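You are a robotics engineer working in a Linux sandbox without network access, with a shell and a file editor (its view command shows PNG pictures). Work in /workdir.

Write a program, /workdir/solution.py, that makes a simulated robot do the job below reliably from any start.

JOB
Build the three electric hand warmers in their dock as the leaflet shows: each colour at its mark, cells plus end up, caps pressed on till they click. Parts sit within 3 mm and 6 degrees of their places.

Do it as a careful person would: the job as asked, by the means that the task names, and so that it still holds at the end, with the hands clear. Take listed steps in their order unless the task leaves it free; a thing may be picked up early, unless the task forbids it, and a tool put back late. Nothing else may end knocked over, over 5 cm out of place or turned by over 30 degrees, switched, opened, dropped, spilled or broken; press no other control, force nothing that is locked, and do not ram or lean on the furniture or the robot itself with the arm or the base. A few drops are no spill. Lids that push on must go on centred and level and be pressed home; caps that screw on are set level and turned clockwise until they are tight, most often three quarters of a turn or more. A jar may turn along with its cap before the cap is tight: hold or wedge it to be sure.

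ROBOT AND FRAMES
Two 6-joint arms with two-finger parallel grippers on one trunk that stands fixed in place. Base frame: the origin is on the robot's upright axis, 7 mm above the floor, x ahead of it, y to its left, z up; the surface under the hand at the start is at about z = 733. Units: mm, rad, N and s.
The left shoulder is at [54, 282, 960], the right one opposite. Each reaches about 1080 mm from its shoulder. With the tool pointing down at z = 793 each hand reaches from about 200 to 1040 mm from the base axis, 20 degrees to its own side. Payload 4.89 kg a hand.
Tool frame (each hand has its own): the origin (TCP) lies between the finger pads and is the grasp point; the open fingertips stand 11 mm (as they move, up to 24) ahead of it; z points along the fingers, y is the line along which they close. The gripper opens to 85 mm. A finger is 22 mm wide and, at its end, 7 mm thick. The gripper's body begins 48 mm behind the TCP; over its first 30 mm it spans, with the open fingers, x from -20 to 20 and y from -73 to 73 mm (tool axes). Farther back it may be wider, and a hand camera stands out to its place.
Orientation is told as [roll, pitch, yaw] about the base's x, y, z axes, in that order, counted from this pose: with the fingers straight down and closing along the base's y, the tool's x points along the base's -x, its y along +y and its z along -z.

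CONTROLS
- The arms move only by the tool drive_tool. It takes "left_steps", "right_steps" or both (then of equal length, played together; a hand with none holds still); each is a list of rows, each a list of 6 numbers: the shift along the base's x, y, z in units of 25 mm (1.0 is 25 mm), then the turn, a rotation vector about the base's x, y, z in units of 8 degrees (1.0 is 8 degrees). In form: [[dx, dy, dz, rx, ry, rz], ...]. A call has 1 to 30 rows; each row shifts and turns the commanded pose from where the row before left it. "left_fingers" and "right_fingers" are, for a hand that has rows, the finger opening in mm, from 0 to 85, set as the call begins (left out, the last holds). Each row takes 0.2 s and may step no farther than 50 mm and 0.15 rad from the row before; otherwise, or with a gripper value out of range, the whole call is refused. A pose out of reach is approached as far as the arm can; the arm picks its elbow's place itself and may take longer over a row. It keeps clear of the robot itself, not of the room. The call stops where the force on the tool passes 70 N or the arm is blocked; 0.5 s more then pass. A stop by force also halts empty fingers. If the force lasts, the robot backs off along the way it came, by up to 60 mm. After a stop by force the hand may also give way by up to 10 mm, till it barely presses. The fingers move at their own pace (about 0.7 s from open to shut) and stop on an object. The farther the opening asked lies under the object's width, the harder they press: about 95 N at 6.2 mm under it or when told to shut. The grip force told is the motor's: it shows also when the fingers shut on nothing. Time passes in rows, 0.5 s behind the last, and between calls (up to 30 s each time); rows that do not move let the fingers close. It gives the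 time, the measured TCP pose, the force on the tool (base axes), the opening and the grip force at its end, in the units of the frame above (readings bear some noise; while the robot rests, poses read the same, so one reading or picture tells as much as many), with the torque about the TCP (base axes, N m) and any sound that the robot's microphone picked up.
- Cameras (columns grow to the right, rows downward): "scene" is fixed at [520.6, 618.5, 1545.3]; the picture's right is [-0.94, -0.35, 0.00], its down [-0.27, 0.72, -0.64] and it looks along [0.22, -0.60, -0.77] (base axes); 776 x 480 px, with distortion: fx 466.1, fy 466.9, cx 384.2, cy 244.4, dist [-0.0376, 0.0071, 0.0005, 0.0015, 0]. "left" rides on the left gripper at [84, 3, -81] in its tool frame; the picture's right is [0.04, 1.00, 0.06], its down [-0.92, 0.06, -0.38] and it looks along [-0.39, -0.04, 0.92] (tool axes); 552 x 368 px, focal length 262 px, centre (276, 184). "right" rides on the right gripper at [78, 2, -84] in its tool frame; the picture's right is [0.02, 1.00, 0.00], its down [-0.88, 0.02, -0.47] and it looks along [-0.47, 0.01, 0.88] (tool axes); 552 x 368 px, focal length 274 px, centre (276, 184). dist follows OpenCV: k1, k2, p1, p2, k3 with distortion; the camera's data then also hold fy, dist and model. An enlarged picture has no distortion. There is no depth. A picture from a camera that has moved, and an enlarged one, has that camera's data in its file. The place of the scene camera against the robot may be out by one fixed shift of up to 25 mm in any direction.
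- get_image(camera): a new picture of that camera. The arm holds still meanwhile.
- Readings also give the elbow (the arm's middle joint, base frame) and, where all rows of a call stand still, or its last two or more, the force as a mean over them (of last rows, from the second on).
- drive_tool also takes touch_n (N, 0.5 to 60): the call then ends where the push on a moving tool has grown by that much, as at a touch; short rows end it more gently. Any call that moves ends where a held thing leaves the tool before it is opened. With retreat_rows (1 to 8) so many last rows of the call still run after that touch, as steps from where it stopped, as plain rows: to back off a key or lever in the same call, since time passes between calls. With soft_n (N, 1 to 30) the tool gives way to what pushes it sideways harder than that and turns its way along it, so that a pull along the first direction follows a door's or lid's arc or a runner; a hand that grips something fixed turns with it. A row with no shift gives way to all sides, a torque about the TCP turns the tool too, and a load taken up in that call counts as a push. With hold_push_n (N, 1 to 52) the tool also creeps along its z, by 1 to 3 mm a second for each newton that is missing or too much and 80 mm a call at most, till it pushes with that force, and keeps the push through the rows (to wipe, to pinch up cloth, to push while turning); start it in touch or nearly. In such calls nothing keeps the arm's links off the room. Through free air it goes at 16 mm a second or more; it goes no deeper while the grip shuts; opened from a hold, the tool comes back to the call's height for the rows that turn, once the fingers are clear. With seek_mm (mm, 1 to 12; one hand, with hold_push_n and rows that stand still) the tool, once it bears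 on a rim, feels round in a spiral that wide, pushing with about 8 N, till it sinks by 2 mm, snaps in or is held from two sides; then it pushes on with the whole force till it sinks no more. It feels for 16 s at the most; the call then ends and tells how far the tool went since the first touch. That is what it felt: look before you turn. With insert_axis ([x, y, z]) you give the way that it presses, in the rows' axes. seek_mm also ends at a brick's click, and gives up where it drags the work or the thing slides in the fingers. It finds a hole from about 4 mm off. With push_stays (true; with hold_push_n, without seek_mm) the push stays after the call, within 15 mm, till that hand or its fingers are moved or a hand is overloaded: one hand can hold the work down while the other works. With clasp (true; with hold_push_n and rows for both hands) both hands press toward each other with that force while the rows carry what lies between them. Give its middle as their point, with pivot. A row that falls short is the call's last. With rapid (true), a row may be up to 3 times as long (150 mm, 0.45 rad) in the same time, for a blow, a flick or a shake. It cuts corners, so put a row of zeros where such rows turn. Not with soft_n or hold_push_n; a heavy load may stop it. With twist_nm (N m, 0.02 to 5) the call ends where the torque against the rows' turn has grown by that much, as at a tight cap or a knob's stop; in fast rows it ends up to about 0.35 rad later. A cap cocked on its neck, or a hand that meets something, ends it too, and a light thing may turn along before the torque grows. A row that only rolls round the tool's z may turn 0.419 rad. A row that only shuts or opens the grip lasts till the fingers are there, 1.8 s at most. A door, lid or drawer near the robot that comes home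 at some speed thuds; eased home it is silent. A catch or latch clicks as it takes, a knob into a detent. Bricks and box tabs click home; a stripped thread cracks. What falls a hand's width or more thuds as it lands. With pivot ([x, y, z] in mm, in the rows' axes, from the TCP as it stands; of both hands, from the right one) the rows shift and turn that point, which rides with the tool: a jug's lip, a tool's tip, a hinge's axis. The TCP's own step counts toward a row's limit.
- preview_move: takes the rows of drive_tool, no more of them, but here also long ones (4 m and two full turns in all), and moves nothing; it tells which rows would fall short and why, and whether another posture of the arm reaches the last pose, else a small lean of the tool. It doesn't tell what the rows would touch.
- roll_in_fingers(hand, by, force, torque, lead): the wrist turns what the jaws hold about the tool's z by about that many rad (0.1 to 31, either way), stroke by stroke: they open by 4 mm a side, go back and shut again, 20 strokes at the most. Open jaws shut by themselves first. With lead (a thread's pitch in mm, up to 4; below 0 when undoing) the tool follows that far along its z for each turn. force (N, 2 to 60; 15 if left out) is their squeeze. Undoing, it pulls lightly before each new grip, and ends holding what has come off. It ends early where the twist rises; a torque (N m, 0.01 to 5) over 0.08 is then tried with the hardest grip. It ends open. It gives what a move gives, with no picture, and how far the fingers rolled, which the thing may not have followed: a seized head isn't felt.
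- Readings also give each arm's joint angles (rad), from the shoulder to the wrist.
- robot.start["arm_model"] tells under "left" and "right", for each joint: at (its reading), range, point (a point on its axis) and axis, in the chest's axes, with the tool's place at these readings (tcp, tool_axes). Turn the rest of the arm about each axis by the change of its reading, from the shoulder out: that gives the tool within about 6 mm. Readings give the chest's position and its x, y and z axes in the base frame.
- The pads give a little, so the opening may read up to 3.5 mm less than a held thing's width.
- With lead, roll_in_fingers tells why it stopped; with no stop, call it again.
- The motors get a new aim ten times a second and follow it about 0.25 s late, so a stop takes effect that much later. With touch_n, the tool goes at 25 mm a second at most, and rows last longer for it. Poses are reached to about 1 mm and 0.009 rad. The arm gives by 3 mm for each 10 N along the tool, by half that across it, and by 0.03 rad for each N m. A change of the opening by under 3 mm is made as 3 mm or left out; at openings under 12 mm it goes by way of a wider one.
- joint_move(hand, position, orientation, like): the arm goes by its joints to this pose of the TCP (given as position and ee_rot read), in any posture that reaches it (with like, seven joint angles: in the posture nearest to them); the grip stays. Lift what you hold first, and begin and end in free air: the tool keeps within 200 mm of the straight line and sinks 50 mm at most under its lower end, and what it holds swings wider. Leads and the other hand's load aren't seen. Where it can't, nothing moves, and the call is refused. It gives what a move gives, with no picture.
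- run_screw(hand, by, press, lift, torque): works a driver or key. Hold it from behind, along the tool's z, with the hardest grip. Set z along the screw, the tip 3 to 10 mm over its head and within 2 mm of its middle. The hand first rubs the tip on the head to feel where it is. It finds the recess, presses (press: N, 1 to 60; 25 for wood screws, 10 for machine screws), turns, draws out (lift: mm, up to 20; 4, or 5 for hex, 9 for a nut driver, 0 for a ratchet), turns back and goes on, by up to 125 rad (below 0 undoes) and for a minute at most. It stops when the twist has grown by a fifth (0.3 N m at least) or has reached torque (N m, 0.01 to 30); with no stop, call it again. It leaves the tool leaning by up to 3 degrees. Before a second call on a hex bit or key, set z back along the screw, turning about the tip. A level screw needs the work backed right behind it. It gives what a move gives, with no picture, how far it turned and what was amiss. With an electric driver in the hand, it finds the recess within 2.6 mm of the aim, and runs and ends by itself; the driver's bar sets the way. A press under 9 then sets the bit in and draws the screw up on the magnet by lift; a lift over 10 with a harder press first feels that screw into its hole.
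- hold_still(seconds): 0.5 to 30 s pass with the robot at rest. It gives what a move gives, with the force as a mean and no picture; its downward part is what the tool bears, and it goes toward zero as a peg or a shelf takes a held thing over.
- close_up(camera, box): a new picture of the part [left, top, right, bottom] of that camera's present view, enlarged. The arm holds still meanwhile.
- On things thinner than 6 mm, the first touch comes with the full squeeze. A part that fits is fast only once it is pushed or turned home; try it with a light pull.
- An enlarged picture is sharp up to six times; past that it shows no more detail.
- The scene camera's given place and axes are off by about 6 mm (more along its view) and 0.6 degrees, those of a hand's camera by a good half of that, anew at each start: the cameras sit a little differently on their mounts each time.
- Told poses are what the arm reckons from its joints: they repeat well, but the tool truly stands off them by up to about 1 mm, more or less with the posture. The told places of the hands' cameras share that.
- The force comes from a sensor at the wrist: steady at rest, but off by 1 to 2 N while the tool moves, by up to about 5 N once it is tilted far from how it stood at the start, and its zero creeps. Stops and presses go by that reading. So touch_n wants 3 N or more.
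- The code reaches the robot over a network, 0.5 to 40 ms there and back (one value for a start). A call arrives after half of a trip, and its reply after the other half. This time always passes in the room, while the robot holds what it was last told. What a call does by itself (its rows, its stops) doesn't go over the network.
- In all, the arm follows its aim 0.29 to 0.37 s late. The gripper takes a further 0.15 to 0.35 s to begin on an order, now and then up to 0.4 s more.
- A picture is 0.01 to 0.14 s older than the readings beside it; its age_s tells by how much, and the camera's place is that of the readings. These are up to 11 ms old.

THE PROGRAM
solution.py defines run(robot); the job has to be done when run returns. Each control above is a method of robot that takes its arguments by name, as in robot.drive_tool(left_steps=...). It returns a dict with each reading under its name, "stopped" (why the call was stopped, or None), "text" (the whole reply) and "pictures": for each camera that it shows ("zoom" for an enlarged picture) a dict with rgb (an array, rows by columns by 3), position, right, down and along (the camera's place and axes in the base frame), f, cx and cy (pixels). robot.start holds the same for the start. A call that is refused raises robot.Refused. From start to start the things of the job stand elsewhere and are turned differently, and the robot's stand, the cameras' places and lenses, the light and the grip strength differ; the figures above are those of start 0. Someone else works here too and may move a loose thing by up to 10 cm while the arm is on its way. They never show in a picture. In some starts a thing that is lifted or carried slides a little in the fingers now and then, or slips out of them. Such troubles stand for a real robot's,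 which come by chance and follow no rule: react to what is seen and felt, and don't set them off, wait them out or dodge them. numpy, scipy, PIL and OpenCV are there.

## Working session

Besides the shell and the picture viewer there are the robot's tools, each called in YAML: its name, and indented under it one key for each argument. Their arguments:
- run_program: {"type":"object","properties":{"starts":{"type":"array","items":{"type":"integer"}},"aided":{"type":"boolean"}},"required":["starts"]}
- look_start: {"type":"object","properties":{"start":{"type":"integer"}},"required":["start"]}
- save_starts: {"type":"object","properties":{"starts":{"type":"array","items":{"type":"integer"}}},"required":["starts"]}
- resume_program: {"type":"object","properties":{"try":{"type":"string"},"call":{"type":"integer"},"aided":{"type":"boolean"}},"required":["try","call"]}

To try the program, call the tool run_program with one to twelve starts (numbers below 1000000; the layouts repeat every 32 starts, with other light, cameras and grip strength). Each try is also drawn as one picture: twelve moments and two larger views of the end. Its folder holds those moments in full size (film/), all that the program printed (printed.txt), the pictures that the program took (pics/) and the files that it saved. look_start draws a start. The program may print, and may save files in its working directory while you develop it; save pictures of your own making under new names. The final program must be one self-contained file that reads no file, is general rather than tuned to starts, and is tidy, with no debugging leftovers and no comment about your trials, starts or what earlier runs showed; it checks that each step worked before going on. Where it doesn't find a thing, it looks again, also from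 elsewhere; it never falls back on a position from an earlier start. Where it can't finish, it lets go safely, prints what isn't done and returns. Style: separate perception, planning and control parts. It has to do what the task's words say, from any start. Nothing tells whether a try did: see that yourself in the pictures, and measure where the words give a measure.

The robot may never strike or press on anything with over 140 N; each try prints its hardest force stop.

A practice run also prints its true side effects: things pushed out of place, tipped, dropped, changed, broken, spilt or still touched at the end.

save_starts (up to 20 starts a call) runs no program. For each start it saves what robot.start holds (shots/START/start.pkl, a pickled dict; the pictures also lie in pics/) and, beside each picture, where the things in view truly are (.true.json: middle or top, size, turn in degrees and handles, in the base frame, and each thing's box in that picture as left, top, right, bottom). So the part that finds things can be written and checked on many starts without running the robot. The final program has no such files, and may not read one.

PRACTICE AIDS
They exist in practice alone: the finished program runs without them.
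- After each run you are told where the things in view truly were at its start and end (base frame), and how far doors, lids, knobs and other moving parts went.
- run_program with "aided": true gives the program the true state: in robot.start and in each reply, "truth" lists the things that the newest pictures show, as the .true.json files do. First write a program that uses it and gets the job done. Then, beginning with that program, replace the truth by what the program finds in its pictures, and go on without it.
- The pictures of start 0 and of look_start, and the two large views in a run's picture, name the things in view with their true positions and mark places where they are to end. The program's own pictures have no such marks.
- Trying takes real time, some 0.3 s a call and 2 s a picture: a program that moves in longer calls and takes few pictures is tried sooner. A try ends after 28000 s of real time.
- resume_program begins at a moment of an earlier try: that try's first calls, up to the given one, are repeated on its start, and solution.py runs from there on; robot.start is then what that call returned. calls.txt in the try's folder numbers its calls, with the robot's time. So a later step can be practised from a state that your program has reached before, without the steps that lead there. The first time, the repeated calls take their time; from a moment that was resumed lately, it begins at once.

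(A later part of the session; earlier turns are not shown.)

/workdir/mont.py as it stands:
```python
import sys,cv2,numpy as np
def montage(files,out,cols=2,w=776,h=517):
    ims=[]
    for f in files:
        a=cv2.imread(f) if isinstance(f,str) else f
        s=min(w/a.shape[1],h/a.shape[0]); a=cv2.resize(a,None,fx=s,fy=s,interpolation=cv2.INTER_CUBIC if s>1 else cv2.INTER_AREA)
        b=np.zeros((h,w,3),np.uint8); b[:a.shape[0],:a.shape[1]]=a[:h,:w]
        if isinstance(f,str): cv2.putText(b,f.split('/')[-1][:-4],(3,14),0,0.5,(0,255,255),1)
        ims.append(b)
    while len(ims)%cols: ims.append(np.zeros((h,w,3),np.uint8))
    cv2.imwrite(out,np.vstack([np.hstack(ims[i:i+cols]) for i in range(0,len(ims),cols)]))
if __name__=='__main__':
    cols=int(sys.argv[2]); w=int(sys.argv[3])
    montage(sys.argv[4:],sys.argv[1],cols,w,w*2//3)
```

run_program:
  starts: [0]
  aided: true

```text
start 0: the program ran to its end; ended at 192 s after 146 calls; force stops 0; side effects: none; picture: runs/005_start0/film.png
truly, at the start (base frame, mm): pink heater core middle [903.0, 325.0, 772.0], turned 75.0 degrees; pink metal shell middle [904.0, 400.0, 763.0], turned -44.0 degrees; rechargeable cell middle [986.0, -191.0, 764.0], turned -7.0 degrees; rechargeable cell middle [951.0, -243.0, 770.0], turned -25.0 degrees; contact bridge middle [696.0, -243.0, 740.0], turned -119.0 degrees; teal heater core middle [833.0, 225.0, 769.0], turned -72.0 degrees; teal metal shell middle [719.0, 414.0, 760.0], turned 5.0 degrees; rechargeable cell middle [948.0, -366.0, 770.0], turned -173.0 degrees; rechargeable cell middle [854.0, -199.0, 770.0], turned 37.0 degrees; contact bridge middle [691.0, -333.0, 740.0], turned 39.0 degrees; purple heater core middle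 [890.0, 227.0, 769.0], turned 34.0 degrees; purple metal shell middle [853.0, 379.0, 760.0], turned 11.0 degrees; rechargeable cell middle [836.0, -252.0, 770.0], turned 92.0 degrees; rechargeable cell middle [822.0, -367.0, 770.0], turned -13.0 degrees; contact bridge middle [797.0, -329.0, 746.0], turned -123.0 degrees; pink warmer cap middle [830.0, 290.0, 755.0], turned -106.0 degrees
truly, at the end (base frame, mm): pink heater core middle [903.0, 325.0, 772.0], turned 75.0 degrees; pink metal shell middle [904.0, 400.0, 763.0], turned -44.0 degrees; rechargeable cell middle [986.0, -191.0, 764.0], turned -7.0 degrees; rechargeable cell middle [951.0, -243.0, 770.0], turned -25.0 degrees; contact bridge middle [696.0, -243.0, 740.0], turned -119.0 degrees; teal heater core middle [833.0, 225.0, 769.0], turned -72.0 degrees; teal metal shell middle [718.0, 414.0, 760.0], turned 5.0 degrees; rechargeable cell middle [854.0, -199.0, 770.0], turned 37.0 degrees; contact bridge middle [691.0, -333.0, 740.0], turned 39.0 degrees; purple heater core middle [890.0, 227.0, 769.0], turned 34.0 degrees; purple metal shell middle [853.0, 379.0, 760.0], turned 11.0 degrees; rechargeable cell middle [836.0, -252.0, 770.0], turned 92.0 degrees; rechargeable cell middle [822.0, -367.0, 770.0], turned -13.0 degrees; contact bridge middle [797.0, -329.0, 746.0], turned -123.0 degrees; pink warmer cap middle [830.0, 289.0, 755.0], turned -106.0 degrees; teal warmer cap middle [711.0, 312.0, 755.0], turned 41.0 degrees
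 -0.4  0.4] T [ 0.05  0.09 -0.01] op 85.2 0.0 []
right t 153.3 [803.5 -43.  903.7] [ 20.34  -0.29 -29.56] F [ 0.  -1.5 -1.2] T [0.26 0.   0.04] op 85.2 0.0 []
right t 155.0 [852.1 -15.3 904. ] [  7.33   9.97 -12.09] F [ 0.2 -1.9  0.2] T [ 0.28  0.04 -0.05] op 85.2 0.0 ['right hand out of reach, approached as far as the arm can: row 4 (row 4: joint 3 at its end (1 is at the shoulder); short by 10.0 mm and 0.07 rad)']
right t 157.2 [764.7 -32.1 937.7] [ -0.23 -19.88  30.08] F [ 0.4 -0.7 -0.8] T [0.11 0.04 0.04] op 85.2 0.1 []
right t 159.5 [827.    0.6 880. ] [ 0.06  0.11 45.09] F [ 0.   0.4 -0.7] T [-0.05  0.    0.  ] op 85.2 0.1 []
right t 161.4 [833.1  37.  920.6] [-0.11 -0.11 89.9 ] F [-0.2  0.1 -0.5] T [-0.01 -0.03 -0.01] op 85.2 0.1 []
right t 163.4 [819.1  26.3 960.4] [ -0.11  -0.23 135.33] F [ 0.3 -0.2  0.1] T [ 0.05  0.04 -0.02] op 85.2 0.0 []
right t 166.4 [820.9  17.8 999.3] [-0.17 -0.29 79.07] F [ 0.9 -0.4 -0.5] T [ 0.06  0.13 -0.01] op 85.2 0.0 ['right hand out of reach, approached as far as the arm can: row 8 (row 8: joint 3 at its end (1 is at the shoulder); short by 7.0 mm and 0.14 rad)']
right t 169.1 [ 885.2 -369.4  915.6] [0.23 0.23 0.11] F [-0.3 -0.2 -0.3] T [ 0.03 -0.04  0.01] op 85.2 0.0 []
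right t 170.9 [ 714.4 -372.3  856.5] [ -0.23 -25.1    0.17] F [ 0.6  0.3 -1.3] T [-0.07 -0.02 -0.03] op 85.2 0.1 []
right t 173.3 [ 851.4 -422.   915. ] [ -0.29  -0.17 -60.1 ] F [ 0.2  0.1 -0.2] T [ 0.01  0.04 -0.01] op 85.2 0.1 []
right t 174.7 [ 764.3 -276.8  856.7] [  0.63 -25.1  -60.28] F [ 0.7  2.3 -0.1] T [-0.35  0.04 -0.11] op 85.2 0.0 []
right t 178.6 [ 855.6 -314.1  915.1] [ 0.    0.29 60.1 ] F [ 0.5  0.2 -0.9] T [-0.02  0.09 -0.02] op 85.2 0.1 []
right t 180.0 [ 772.  -462.3  857.6] [ -0.52 -25.32  60.28] F [ 0.2 -0.8 -1.8] T [ 0.21 -0.01  0.01] op 85.2 0.0 []
right t 183.0 [ 750.5 -276.3  884.8] [  0.17   0.4  -29.22] F [ 0.6 -0.4 -0.9] T [ 0.07  0.08 -0.01] op 85.2 0.0 []
right t 184.6 [ 600.1 -195.3  826.9] [  0.29 -25.32 -29.22] F [ 0.   1.2 -0.1] T [-0.18 -0.03 -0.07] op 85.2 0.0 []
right t 186.6 [ 710.8 -304.5  885.6] [ -0.34   0.4  -74.6 ] F [ 0.2 -0.2 -1.1] T [0.03 0.02 0.  ] op 85.2 0.0 []
right t 188.2 [ 662.8 -140.2  826.4] [  0.57 -25.21 -75.11] F [0.3 2.1 0.8] T [-0.25  0.   -0.05] op 85.2 0.1 []
right t 190.3 [ 663.2 -297.8  885.2] [  -0.23    0.   -118.83] F [ 1.  -0.5 -0.2] T [0.08 0.15 0.  ] op 85.2 0.0 []
right t 191.9 [ 744.5 -146.8  826.6] [   0.23  -24.98 -119.29] F [-0.2  2.1  1. ] T [-0.22 -0.11  0.05] op 85.2 0.1 []
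```

```bash
cd /workdir && python3 -c "
import pickle,cv2
from mont import montage
S=pickle.load(open('runs/005_start0/S.pkl','rb'))
print([(i,s['tag']) for i,s in enumerate(S)])
g=lambda i:S[i]['pic']['rgb'][...,::-1].copy()
montage([g(i) for i in (2,4,15,20,24,26,27,28,29,31,47,51)],'tmp/a.png',3,552,368)
"
```

```text
[(0, 'fingers'), (1, 'fingers'), (2, 'fingers'), (3, 'dock'), (4, 'dock'), (5, 'dock'), (6, 'dock'), (7, 'dock'), (8, 'dock'), (9, 'dock'), (10, 'dock'), (11, 'dock'), (12, 'dock'), (13, 'dock'), (14, 'cap'), (15, 'cap'), (16, 'cap'), (17, 'cap'), (18, 'shell'), (19, 'shell'), (20, 'shell'), (21, 'shell'), (22, 'core'), (23, 'core'), (24, 'core'), (25, 'core'), (26, 'heldcap'), (27, 'under'), (28, 'under'), (29, 'heldshell'), (30, 'under'), (31, 'under'), (32, 'fingers'), (33, 'fingers'), (34, 'fingers'), (35, 'dock'), (36, 'dock'), (37, 'dock'), (38, 'dock'), (39, 'dock'), (40, 'dock'), (41, 'dock'), (42, 'dock'), (43, 'dock'), (44, 'dock'), (45, 'dock'), (46, 'cell'), (47, 'cell'), (48, 'cell'), (49, 'cell'), (50, 'bridge'), (51, 'bridge'), (52, 'bridge'), (53, 'bridge')]
```

View /workdir/tmp/a.png

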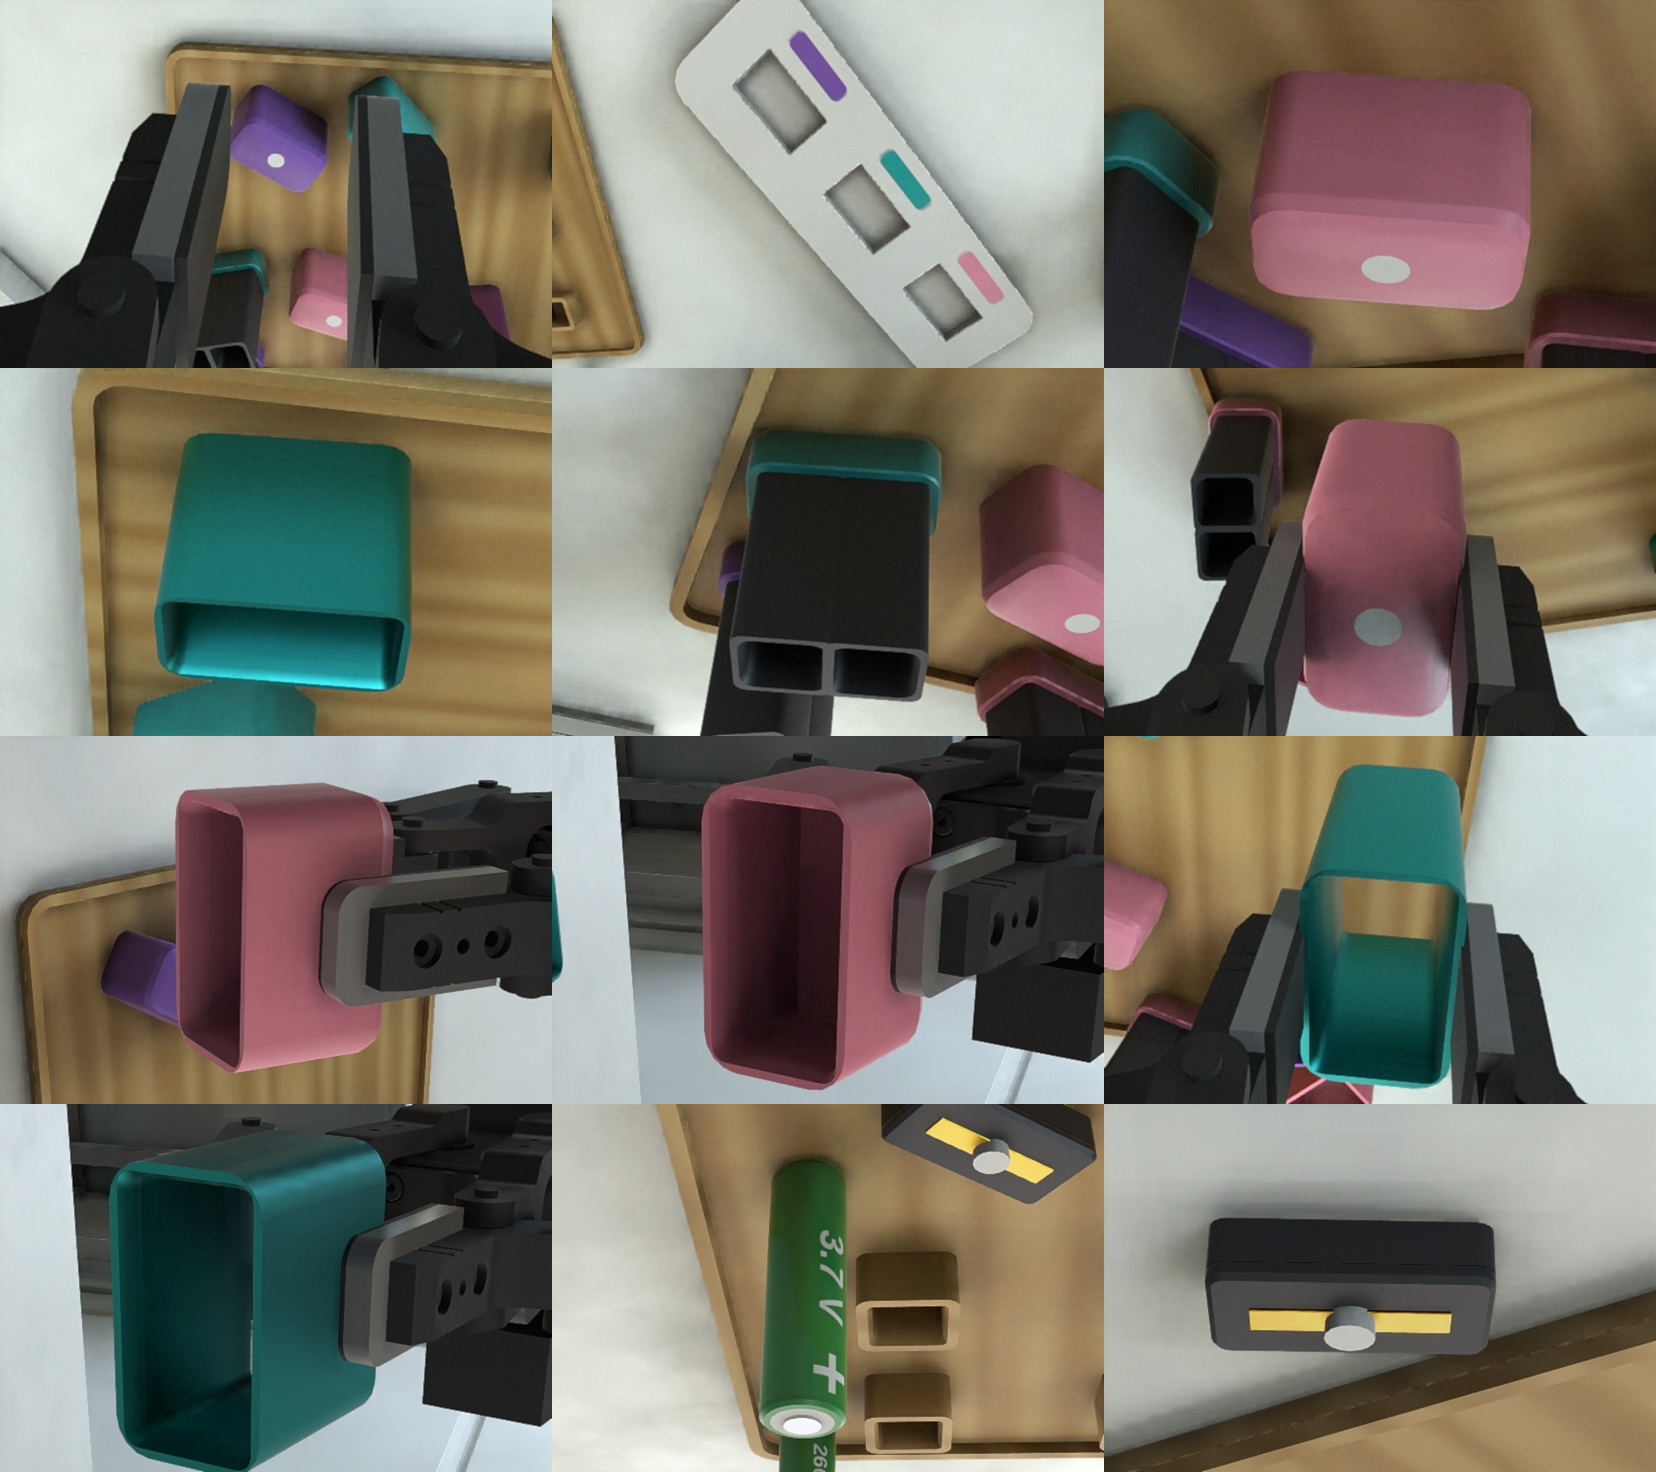

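```bash
cd /workdir && cat > exp/meas.py <<'EOF'
import numpy as np, cv2, pickle, sys
sys.path.insert(0,'/workdir')
from scipy.spatial.transform import Rotation as Rot
from scipy.spatial import ConvexHull
from scipy.optimize import least_squares
from mont import montage
np.set_printoptions(precision=2, suppress=True, linewidth=160)
def rr(L,W,r,z,x=0,y=0,n=6):
    r=max(r,0.01); out=[]
    for k,(sx,sy) in enumerate([(1,1),(-1,1),(-1,-1),(1,-1)]):
        a=np.pi/2*(k+np.arange(n+1)/n)
        out.append(np.c_[x+sx*(L/2-r)+r*np.cos(a),y+sy*(W/2-r)+r*np.sin(a),np.full(n+1,z)])
    return np.vstack(out)
def circ(d,z,x=0,y=0):
    a=np.arange(32)*np.pi/16
    return np.c_[x+d/2*np.cos(a),y+d/2*np.sin(a),np.full(32,z)]
class V:
    def __init__(s,e):
        p=e['pic']; s.e=e; s.rgb=p['rgb']; s.side=e['side']
        s.img=cv2.GaussianBlur(np.sqrt(p['rgb'].astype(np.float32)+4)*16,(0,0),0.7)
        s.pos=np.array(p['position']); A=np.c_[p['right'],p['down'],p['along']]; u,_,vt=np.linalg.svd(A); s.A=u@vt
        s.f=p['f']; s.c=np.array([p['cx'],p['cy']])-0.5
    def cam(s,P):
        k=s.side[0]; c=np.array([P.get(k+a,0) for a in ('x','y','z','a','b','c')])
        return s.pos+s.A@c[:3], s.A@Rot.from_rotvec(c[3:],degrees=True).as_matrix()
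    def proj(s,X,P):
        o,A=s.cam(P); d=(X-o)@A
        return s.c+P.get('pp',0)+s.f*P.get(s.side[0]+'f',1)*d[:,:2]/d[:,2:]
def world(model,P,v=None):
    sol,lines=model(P); R=Rot.from_euler('xyz',[P.get('roll',0),P.get('pitch',0),P['yaw']],degrees=True).as_matrix(); t=np.array([P['x'],P['y'],P['z']])
    if P.get('tool'): t=v.e['pos']+v.e['R']@t; R=v.e['R']@R
    return [a@R.T+t for a in sol],[a@R.T+t for a in lines]
def samples(model,P,v,gap=5):
    sol,lines=world(model,P,v); X=np.vstack(sol+lines); U=v.proj(X,P); o=v.cam(P)[0]; k=0; I=[];J=[];T=[]
    for m,a in enumerate(sol+lines):
        idx=k+(cv2.convexHull(U[k:k+len(a)].astype(np.float32),returnPoints=False).ravel() if m<len(sol) else np.arange(len(a))); k+=len(a)
        nx=np.roll(idx,-1); l=np.linalg.norm(U[nx]-U[idx],axis=1); c=np.r_[0,np.cumsum(l)]
        s=np.arange(gap/2,c[-1],gap); e=np.searchsorted(c,s)-1
        I+=[idx[e]];J+=[nx[e]];T+=[(s-c[e])/l[e]]
    I,J,T=map(np.concatenate,(I,J,T)); Q=X[I]+T[:,None]*(X[J]-X[I]); u=v.proj(Q,P)
    ok=(u>3).all(1)&(u<[548,364]).all(1)
    for a in sol:
        E=ConvexHull(a).equations; n=E[:,:3]; h=Q@n.T+E[:,3]+0.15; d=(o-Q)@n.T
        with np.errstate(all='ignore'): t=-h/d
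        ok&=~(np.where(d<0,t,0).max(1).clip(0)<np.where(d>0,t,1).min(1))
    t=U[J]-U[I]; t/=np.linalg.norm(t,axis=1)[:,None]
    return I[ok],J[ok],T[ok],u[ok],np.c_[t[:,1],-t[:,0]][ok]
def search(v,u,n,sig):
    Rr=int(3*sig+3); s=np.arange(-Rr,Rr+.1,.5); t=np.c_[-n[:,1],n[:,0]]; pr=0
    for o in (-1.5,0,1.5):
        m=(u[:,None]+n[:,None]*s[None,:,None]+o*t[:,None]).astype(np.float32)
        pr=pr+cv2.remap(v.img,m[...,0],m[...,1],cv2.INTER_CUBIC,borderMode=cv2.BORDER_REPLICATE)/3
    g=np.linalg.norm(pr[:,2:]-pr[:,:-2],axis=2); s=s[1:-1]
    pk=(g[:,1:-1]>g[:,:-2])&(g[:,1:-1]>=g[:,2:]); sc=pk*np.minimum(g[:,1:-1],15)*np.exp(-s[1:-1]**2/2/sig**2)
    k=sc.argmax(1)+1; r=np.arange(len(u)); a,b,c=g[r,k-1],g[r,k],g[r,k+1]
    off=s[k]+0.25*(a-c)/np.minimum(a-2*b+c,-1e-6)
    w=np.clip((b-2)/8,0,1)*(sc.max(1)>0.3)
    return np.where(w>0,off,0),w
def fit(model,P,free,views,sigs=(10,6,4,3,2,1.5,1.5),prior={}):
    P=dict(P); P0=dict(P)
    for sig in sigs:
        D=[]
        for v in views:
            I,J,T,u,n=samples(model,P,v); off,w=search(v,u,n,sig); D.append((v,I,J,T,u+n*off[:,None],n,w))
        def res(x,split=False):
            Q=dict(P,**dict(zip(free,x))); out=[]; X=None
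            for v,I,J,T,g,n,w in D:
                if X is None or P.get('tool'): a,b=world(model,Q,v); X=np.vstack(a+b)
                out.append(w*((v.proj(X[I]+T[:,None]*(X[J]-X[I]),Q)-g)*n).sum(1))
            if split: return out
            return np.r_[np.concatenate(out),[(Q[k]-P0.get(k,0))*0.05 for k in free]]
        r=least_squares(res,[P.get(k,0) for k in free],loss='cauchy',f_scale=sig/3,max_nfev=8,diff_step=None,x_scale='jac')
        P.update(zip(free,r.x))
    print(' '.join('%s=%.2f'%(k,P[k]) for k in free)); print('  med px',np.array([np.median(np.abs(o[o!=0])) for o in res(r.x,True)]))
    return P
def draw(model,P,v,z=1):
    I,J,T,u,n=samples(model,P,v); im=cv2.resize(v.rgb[...,::-1],None,fx=z,fy=z,interpolation=cv2.INTER_CUBIC)
    for p in u: cv2.circle(im,tuple(np.round(((p+.5)*z-.5)*16).astype(int)),10,(0,255,255),-1,cv2.LINE_AA,4)
    return im
def dock(P):
    sol=[np.vstack([rr(P['L'],P['W'],P['r'],-P['H'],P['ox'],P['oy']),rr(P['L'],P['W'],P['r'],0,P['ox'],P['oy'])])]
    lines=[rr(P['L'],P['W'],P['r'],0,P['ox'],P['oy'])]
    for k in (-1,0,1):
        lines+=[rr(P['pl'],P['pw'],0,0,k*P['pitch_'],0),rr(P['ml'],P['mw'],P['mr'],P['mz'],k*P['pitch_'],P['my'])]
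    return sol,lines
EOF
cat > exp/m1.py <<'EOF'
from meas import *
S=[V(e) for e in pickle.load(open('/workdir/runs/005_start0/S.pkl','rb'))]
v=S[4]
def back(v,uv,z):
    d=v.A@np.r_[(np.array(uv)-v.c)/v.f,1]; return v.pos+d*(z-v.pos[2])/d[2]
a,b,c=[back(v,uv,749) for uv in [(228,101),(315,208),(390,302)]]
print(a,b,c,back(v,(353,180),749))
d=a-c
P=dict(x=b[0],y=b[1],z=749,yaw=np.degrees(np.arctan2(d[1],d[0])),L=255,W=70,r=14,H=16,ox=0,oy=0,pl=51,pw=31,pitch_=np.linalg.norm(d)/2,ml=38,mw=9.5,mr=4,mz=0,my=-25)
VL=S[3:14]; VR=S[35:46]
cam=lambda k:[k+a for a in 'xyzabc']
P=fit(dock,P,['x','y','yaw'],[v])
P=fit(dock,P,'x y yaw L W oy pl pw pitch_ ml mw my'.split(),[v])
P=fit(dock,P,['x','y','z','yaw']+cam('l')+cam('r'),VL+VR,sigs=(12,8,6,4))
P=fit(dock,P,'x y z yaw L W r H ox oy pl pw pitch_ ml mw mr mz my'.split()+cam('l')+cam('r'),VL+VR,sigs=(6,4,3,2,1.5,1.5))
pickle.dump(P,open('/workdir/tmp/P.pkl','wb'))
for v in VL+VR: fit(dock,P,['x','y','z','yaw'],[v],sigs=(2,1.5))
montage([draw(dock,P,v,1.4) for v in (S[4],S[9],S[37],S[42])],'/workdir/tmp/a.png',2)
EOF
cd exp && time python3 m1.py | paste - - | cut -c1-420
```

```text
[780.72 -17.91 749.  ] [845.52  34.   749.  ] [911.55  85.92 749.  ] [827.98  57.24 749.  ]	x=846.79 y=34.14 yaw=-141.24
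  med px [0.42]	x=847.00 y=33.80 yaw=-141.29 L=299.66 W=71.79 oy=0.31 pl=51.38 pw=30.25 pitch_=83.48 ml=42.09 mw=0.05 my=-24.88
  med px [0.18]	x=844.93 y=30.87 z=752.38 yaw=-137.03 lx=-5.42 ly=-1.47 lz=26.45 la=1.28 lb=1.69 lc=-3.87 rx=-0.04 ry=-3.51 rz=23.73 ra=0.87 rb=1.91 rc=-3.83
  med px [0.48 0.65 2.72 0.86 0.78 1.15 0.76 1.18 1.01 0.59 1.66 1.22 5.04 1.48 2.96 1.54 0.66 1.35 1.1  2.82 1.28 1.63]	x=844.96 y=30.12 z=755.84 yaw=-140.44 L=343.80 W=77.78 r=15.27 H=-0.01 ox=-1.44 oy=2.58 pl=50.01 pw=28.62 pitch_=82.10 ml=40.71 mw=-0.00 mr=3.28 mz=0.46 my=-25.70 lx=-2.13 ly=2.28 lz=0.76 la=0.73 lb=-0.01 lc=-0.86 rx=3.61 ry=-2.03 rz=0.07 ra=-0.13 rb=0.32 rc=-0.77
  med px [0.2  0.2  0.39 2.24 0.57 0.23 0.31 0.35 0.41 0.76 0.27 0.31 0.21 0.87 0.34 0.21 0.16 0.36 0.26 1.22 0.39 0.23]	x=844.56 y=29.77 z=755.52 yaw=-140.49
  med px [0.22]	x=844.47 y=29.67 z=755.43 yaw=-140.48
  med px [0.23]	x=844.00 y=29.48 z=755.25 yaw=-140.65
  med px [0.23]	x=843.88 y=31.45 z=757.31 yaw=-140.51
  med px [0.21]	x=844.40 y=30.17 z=755.94 yaw=-140.34
  med px [0.22]	x=844.37 y=29.68 z=756.26 yaw=-140.34
  med px [0.21]	x=845.11 y=30.43 z=755.72 yaw=-140.46
  med px [0.23]	x=845.24 y=30.36 z=756.16 yaw=-140.50
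  med px [0.35]	x=844.98 y=30.41 z=756.97 yaw=-140.52
  med px [0.3]	x=844.35 y=30.06 z=757.45 yaw=-140.53
  med px [0.2]	x=844.83 y=30.00 z=756.06 yaw=-140.49
  med px [0.25]	x=844.53 y=29.32 z=754.72 yaw=-140.40
  med px [0.18]	x=844.32 y=29.38 z=754.86 yaw=-140.40
  med px [0.18]	x=845.16 y=29.01 z=754.77 yaw=-140.32
  med px [0.18]	x=844.49 y=29.55 z=755.62 yaw=-140.38
  med px [0.15]	x=845.04 y=30.17 z=755.29 yaw=-140.50
  med px [0.19]	x=844.60 y=29.79 z=755.49 yaw=-140.43
  med px [0.21]	x=844.92 y=29.68 z=754.73 yaw=-140.46
  med px [0.22]	x=844.51 y=29.82 z=755.17 yaw=-140.39
  med px [0.32]	x=845.17 y=28.92 z=756.48 yaw=-140.36
  med px [0.28]	x=844.92 y=30.06 z=755.41 yaw=-140.46
  med px [0.36]	x=844.35 y=29.67 z=755.94 yaw=-140.39
  med px [0.24]	
real	0m9.362s
user	0m13.738s
sys	0m0.346s
```

View /workdir/tmp/a.png

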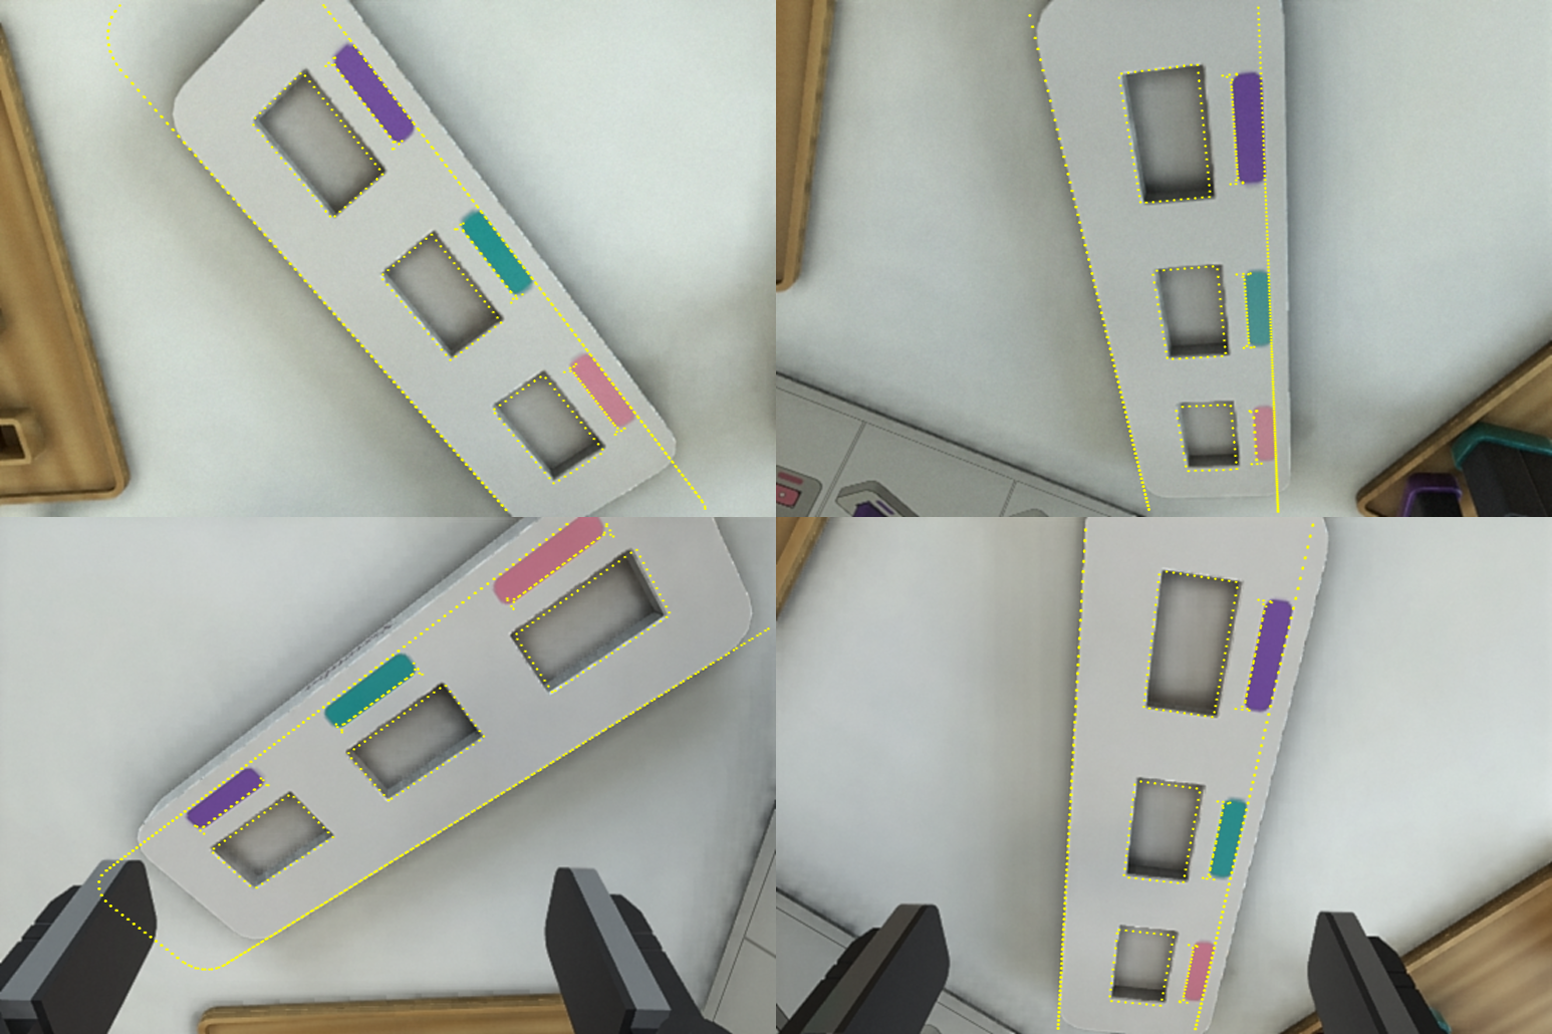

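```bash
cd /workdir/exp && cat > m2.py <<'EOF'
from meas import *
S=[V(e) for e in pickle.load(open('/workdir/runs/005_start0/S.pkl','rb'))]
P=pickle.load(open('/workdir/tmp/P.pkl','rb'))
P.update(L=268,W=82,r=14,H=22,ox=0,oy=0,pl=51,pw=31,ml=41,mw=9.5,mr=3.5,my=-29.4,x=844,y=30.5,mz=0)
VL=S[3:14]; VR=S[35:46]
cam=lambda k:[k+a for a in 'xyzabc']
P=fit(dock,P,['x','y','z','yaw']+cam('l')+cam('r'),VL+VR,sigs=(4,4,3))
P=fit(dock,P,'x y z yaw L W r H ox oy pl pw pitch_ ml mw mr mz my'.split()+cam('l')+cam('r'),VL+VR,sigs=(4,3,3,2,1.5,1.5))
pickle.dump(P,open('/workdir/tmp/P2.pkl','wb'))
for v in VL+VR: fit(dock,P,['x','y','z','yaw'],[v],sigs=(3,2,1.5))
P=fit(dock,dict(P,lf=1,rf=1),'x y z yaw lf rf pitch_'.split()+cam('l')+cam('r'),VL+VR,sigs=(3,2,1.5,1.5)); print(P['lf'],P['rf'])
montage([draw(dock,P,v,1.4) for v in (S[4],S[6],S[37],S[44])],'/workdir/tmp/a.png',2)
EOF
python3 m2.py | paste - - | cut -c1-420
```

```text
x=843.74 y=31.30 z=757.09 yaw=-140.97 lx=-2.84 ly=-4.45 lz=3.80 la=-0.64 lb=0.16 lc=-0.20 rx=2.74 ry=-2.37 rz=-0.86 ra=-0.39 rb=0.42 rc=-0.11	  med px [1.84 1.72 1.25 1.64 1.99 2.11 1.36 1.91 1.5  2.55 2.24 1.96 2.07 2.18 0.98 1.75 1.6  2.   1.58 1.39 1.62 2.05]
x=843.64 y=31.05 z=755.90 yaw=-141.30 L=267.04 W=85.88 r=15.70 H=13.31 ox=-0.07 oy=0.00 pl=49.96 pw=29.30 pitch_=81.02 ml=41.36 mw=10.61 mr=4.11 mz=0.99 my=-29.58 lx=-0.12 ly=-0.03 lz=0.72 la=0.27 lb=-0.43 lc=-0.12 rx=6.03 ry=-2.97 rz=-0.84 ra=-0.37 rb=-0.18 rc=-0.08	  med px [0.13 0.13 0.21 0.36 0.35 0.19 0.41 0.17 0.58 0.22 0.18 0.35 0.29 1.2  2.26 0.18 0.21 0.37 0.29 1.36 1.2  0.28]
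x=843.76 y=31.16 z=755.95 yaw=-141.32	  med px [0.11]
x=843.72 y=31.09 z=755.88 yaw=-141.32	  med px [0.14]
x=843.47 y=31.14 z=755.96 yaw=-141.36	  med px [0.16]
x=843.68 y=31.36 z=756.08 yaw=-141.30	  med px [0.12]
x=843.50 y=31.26 z=755.82 yaw=-141.29	  med px [0.13]
x=843.49 y=30.82 z=756.22 yaw=-141.29	  med px [0.12]
x=843.47 y=31.18 z=755.50 yaw=-141.33	  med px [0.12]
x=843.99 y=31.35 z=755.56 yaw=-141.31	  med px [0.16]
x=843.90 y=31.67 z=755.96 yaw=-141.30	  med px [0.14]
x=843.97 y=31.27 z=756.15 yaw=-141.33	  med px [0.13]
x=843.62 y=31.18 z=755.35 yaw=-141.29	  med px [0.14]
x=843.69 y=30.86 z=755.97 yaw=-141.27	  med px [0.17]
x=843.92 y=31.07 z=755.57 yaw=-141.24	  med px [0.16]
x=844.13 y=30.44 z=756.35 yaw=-141.07	  med px [0.25]
x=844.39 y=29.65 z=756.20 yaw=-141.22	  med px [0.16]
x=843.77 y=31.10 z=755.96 yaw=-141.38	  med px [0.13]
x=843.57 y=31.06 z=756.18 yaw=-141.27	  med px [0.14]
x=842.83 y=30.12 z=755.74 yaw=-141.31	  med px [0.21]
x=842.50 y=30.16 z=755.82 yaw=-141.21	  med px [0.18]
x=843.60 y=29.76 z=756.23 yaw=-141.16	  med px [0.18]
x=843.77 y=29.98 z=755.79 yaw=-141.25	  med px [0.22]
x=843.26 y=30.64 z=756.35 yaw=-141.20	  med px [0.17]
x=843.65 y=31.05 z=755.88 yaw=-141.32 lf=1.00 rf=1.00 pitch_=81.02 lx=-0.12 ly=-0.02 lz=0.56 la=0.27 lb=-0.43 lc=-0.11 rx=6.07 ry=-2.95 rz=-1.11 ra=-0.36 rb=-0.19 rc=-0.07	  med px [0.13 0.13 0.21 0.35 0.35 0.18 0.41 0.18 0.58 0.22 0.19 0.35 0.28 1.21 2.22 0.18 0.22 0.38 0.28 1.35 1.2  0.29]
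1.0007234628330022 1.0012478013436672	
```

View /workdir/tmp/a.png

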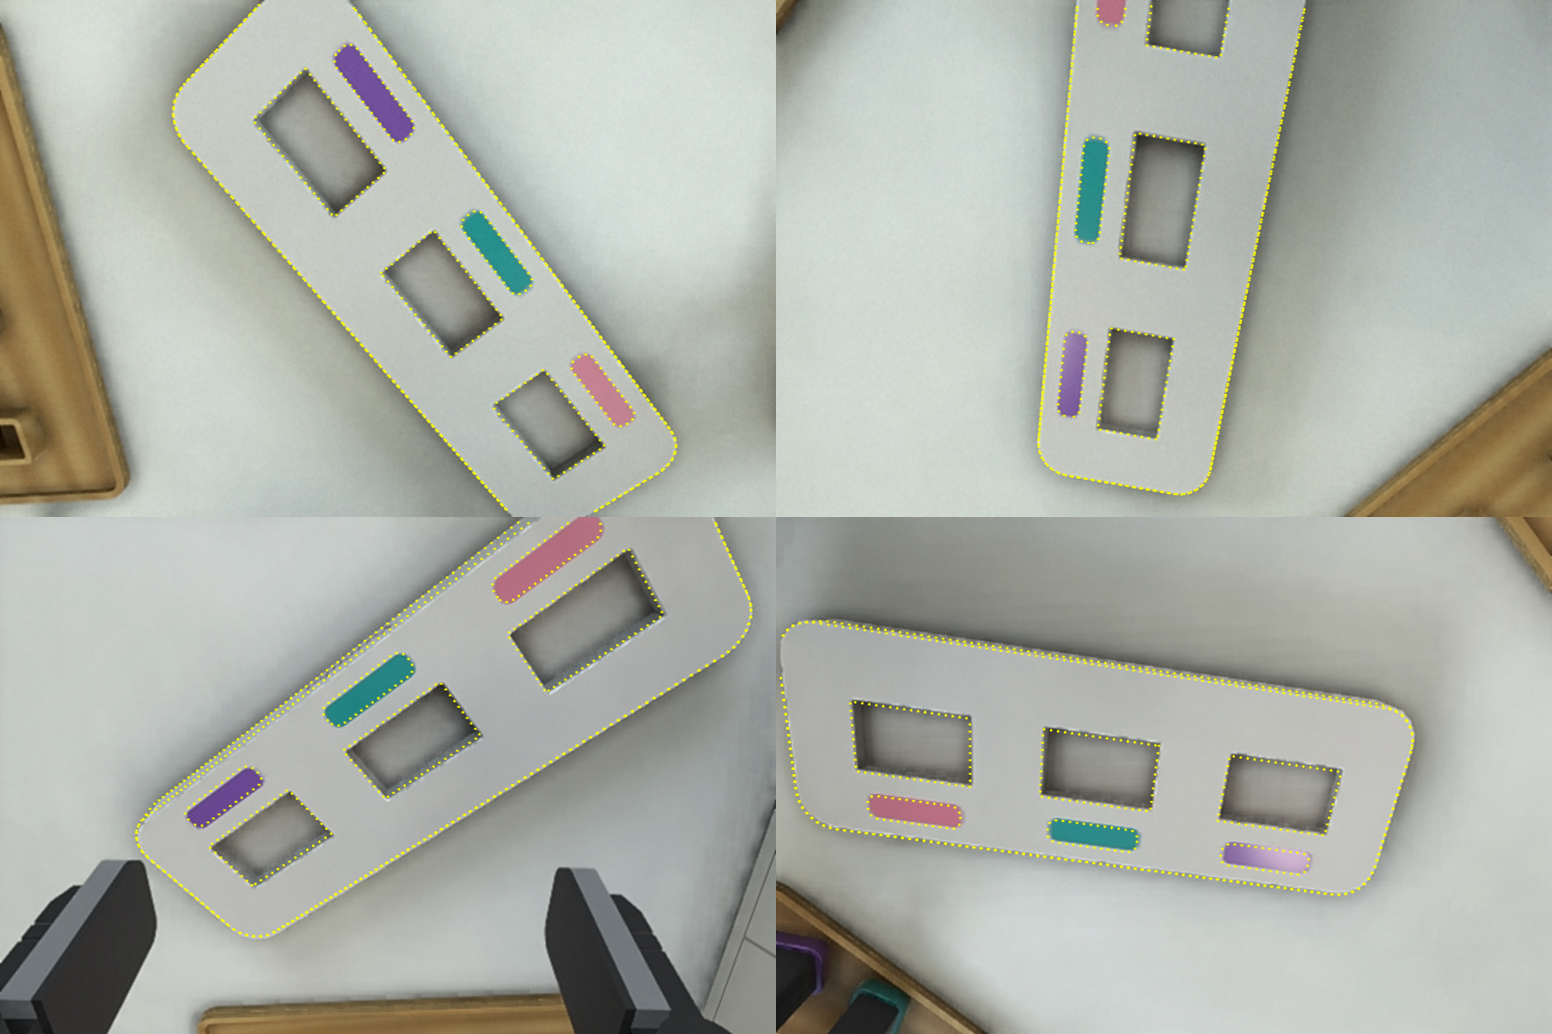

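```bash
cd /workdir/exp && cat > m3.py <<'EOF'
from meas import *
S=[V(e) for e in pickle.load(open('/workdir/runs/005_start0/S.pkl','rb'))]
P=pickle.load(open('/workdir/tmp/P2.pkl','rb')); P['H']=23
VL=S[3:14]; VR=S[35:46]
cam=lambda k:[k+a for a in 'xyzabc']
PL=fit(dock,P,['x','y','z','yaw','pl','pw','mz','pitch_']+cam('l'),VL,sigs=(3,2,1.5))
PR=fit(dock,P,['x','y','z','yaw','pl','pw','mz','pitch_']+cam('r'),VR,sigs=(4,4,3,2,1.5))
C={**{k:PL[k] for k in cam('l')},**{k:PR[k] for k in cam('r')}}
pickle.dump(C,open('/workdir/tmp/C.pkl','wb'))
ims=[]
def cap(P):
    top=rr(P['L']-2*P['c'],P['W']-2*P['c'],P['r2'],P['H'])
    return [np.vstack([rr(P['L'],P['W'],P['r'],0),rr(P['L'],P['W'],P['r'],P['H']-P['ch']),top])],[circ(P['d'],P['H']+P['dz']),top]
def shell(P):
    top=rr(P['L'],P['W'],P['r'],P['H'])
    return [np.vstack([rr(P['L'],P['W'],P['r'],0),top])],[top,rr(P['l'],P['w'],P['r2'],P['H'])]
def core(P):
    top=rr(P['l'],P['w'],P['r2'],P['H'])
    return [np.vstack([rr(P['L']-2*P['c'],P['W']-2*P['c'],P['r']-P['c'],0),rr(P['L'],P['W'],P['r'],P['c']),rr(P['L'],P['W'],P['r'],P['h']-P['c2']),rr(P['L']-2*P['c2'],P['W']-2*P['c2'],P['r']-P['c2'],P['h'])]),np.vstack([rr(P['l'],P['w'],P['r2'],P['h']),top])],[top]+[rr(P['b'],P['b2'],P['r3'],P['H'],k*P['e']) for k in(-1,1)]
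def cell(P):
    return [np.vstack([circ(P['D']-2*P['c'],0),circ(P['D'],P['c']),circ(P['D'],P['H']-P['c']),circ(P['D']-2*P['c'],P['H'])])],[circ(P['d1'],P['h1']),circ(P['d2'],P['h2'])]
def bridge(P):
    return [np.vstack([rr(P['L'],P['W'],P['r'],0),rr(P['L'],P['W'],P['r'],P['H']-P['c']),rr(P['L']-2*P['c'],P['W']-2*P['c'],P['r']-P['c'],P['H'])]),np.vstack([circ(P['d'],P['H']),circ(P['d'],P['h2'])])],[rr(P['l'],P['w'],0,P['h1']),circ(P['d'],P['h2'])]
def go(model,P,views,fixed=''):
    P=dict(P); dims=[k for k in P if k not in fixed.split()]; P.update(C)
    P=fit(model,P,['x','y','yaw'] if model is not cell else ['x','y'],views,sigs=(6,4,3))
    P=fit(model,P,dims,views,sigs=(5,4,3,3,2,2,1.5))
    ims.append(draw(model,P,views[2],1.0))
go(cap,dict(x=830,y=290,z=739,yaw=74,L=48.7,W=28.7,r=6,H=32,c=1.5,ch=1.5,r2=4.5,d=8.6,dz=0.2),S[14:18])
go(shell,dict(x=719,y=414,z=739,yaw=5,L=48.7,W=28.7,r=6,H=42,l=45,w=25,r2=4.5),S[18:22])
go(core,dict(x=833,y=225,z=739,yaw=-72,L=48.7,W=28.7,r=6,H=61,l=43.5,w=23.3,r2=3,c=1.5,c2=1.5,h=11,b=18.5,b2=19,r3=2,e=10.3),S[22:26])
go(cell,dict(x=822,y=-367,z=739,yaw=0,D=17.3,c=1.2,H=60.5,d1=12.5,h1=60.7,d2=7.5,h2=62),S[46:50],'yaw')
go(bridge,dict(x=696,y=-243,z=733,yaw=61,L=43,W=23,r=3,H=10,c=0.6,d=6.8,h2=14,l=29,w=5.7,h1=10.3),S[50:54])
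montage(ims,'/workdir/tmp/a.png',3,552,368)
EOF
python3 m3.py | paste - - | cut -c1-420
```

```text
x=843.68 y=31.36 z=755.15 yaw=-141.17 pl=49.98 pw=29.29 mz=0.99 pitch_=81.02 lx=-0.10 ly=-1.03 lz=1.39 la=0.14 lb=-0.37 lc=-0.26	  med px [0.14 0.16 0.2  0.14 0.4  0.19 0.27 0.19 0.26 0.25 0.19]
x=843.88 y=30.08 z=755.78 yaw=-141.42 pl=50.03 pw=29.36 mz=1.16 pitch_=81.00 rx=4.71 ry=-0.13 rz=-0.17 ra=0.17 rb=-0.12 rc=0.18	  med px [0.21 0.2  0.3  0.2  0.15 0.15 0.33 0.16 0.25 0.32 0.29]
x=829.38 y=290.13 yaw=73.43	  med px [1.37 2.36 2.22 1.41]
x=829.45 y=289.96 z=738.64 yaw=73.63 L=49.10 W=28.60 r=6.96 H=31.05 c=0.93 ch=1.99 r2=6.89 d=8.65 dz=1.54	  med px [0.18 0.32 0.62 0.43]
x=719.09 y=413.93 yaw=4.72	  med px [1.57 1.28 1.   1.65]
x=719.31 y=413.60 z=737.60 yaw=4.88 L=48.90 W=28.56 r=7.34 H=42.81 l=45.77 w=25.39 r2=1.95	  med px [0.36 2.25 0.52 0.55]
x=832.95 y=225.53 yaw=-72.55	  med px [1.08 1.54 0.95 1.16]
x=833.12 y=225.71 z=744.68 yaw=-72.00 L=35.20 W=9.59 r=-1.25 H=54.92 l=43.45 w=23.17 r2=3.54 c=-13.55 c2=-12.57 h=6.77 b=18.85 b2=19.69 r3=3.27 e=10.70	  med px [0.29 0.65 0.4  0.23]
x=821.81 y=-367.50	  med px [1.03 0.35 0.66 0.81]
x=821.82 y=-367.49 z=738.97 D=17.43 c=1.29 H=60.73 d1=13.11 h1=61.32 d2=7.61 h2=62.10	  med px [0.45 0.41 0.3  0.67]
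x=696.00 y=-244.01 yaw=60.44	  med px [1.75 1.49 0.85 2.96]
x=695.76 y=-243.75 z=733.32 yaw=60.29 L=43.08 W=22.64 r=3.10 H=10.50 c=1.10 d=7.74 h2=13.84 l=30.35 w=6.31 h1=10.72	  med px [1.75 0.16 0.38 1.34]
```

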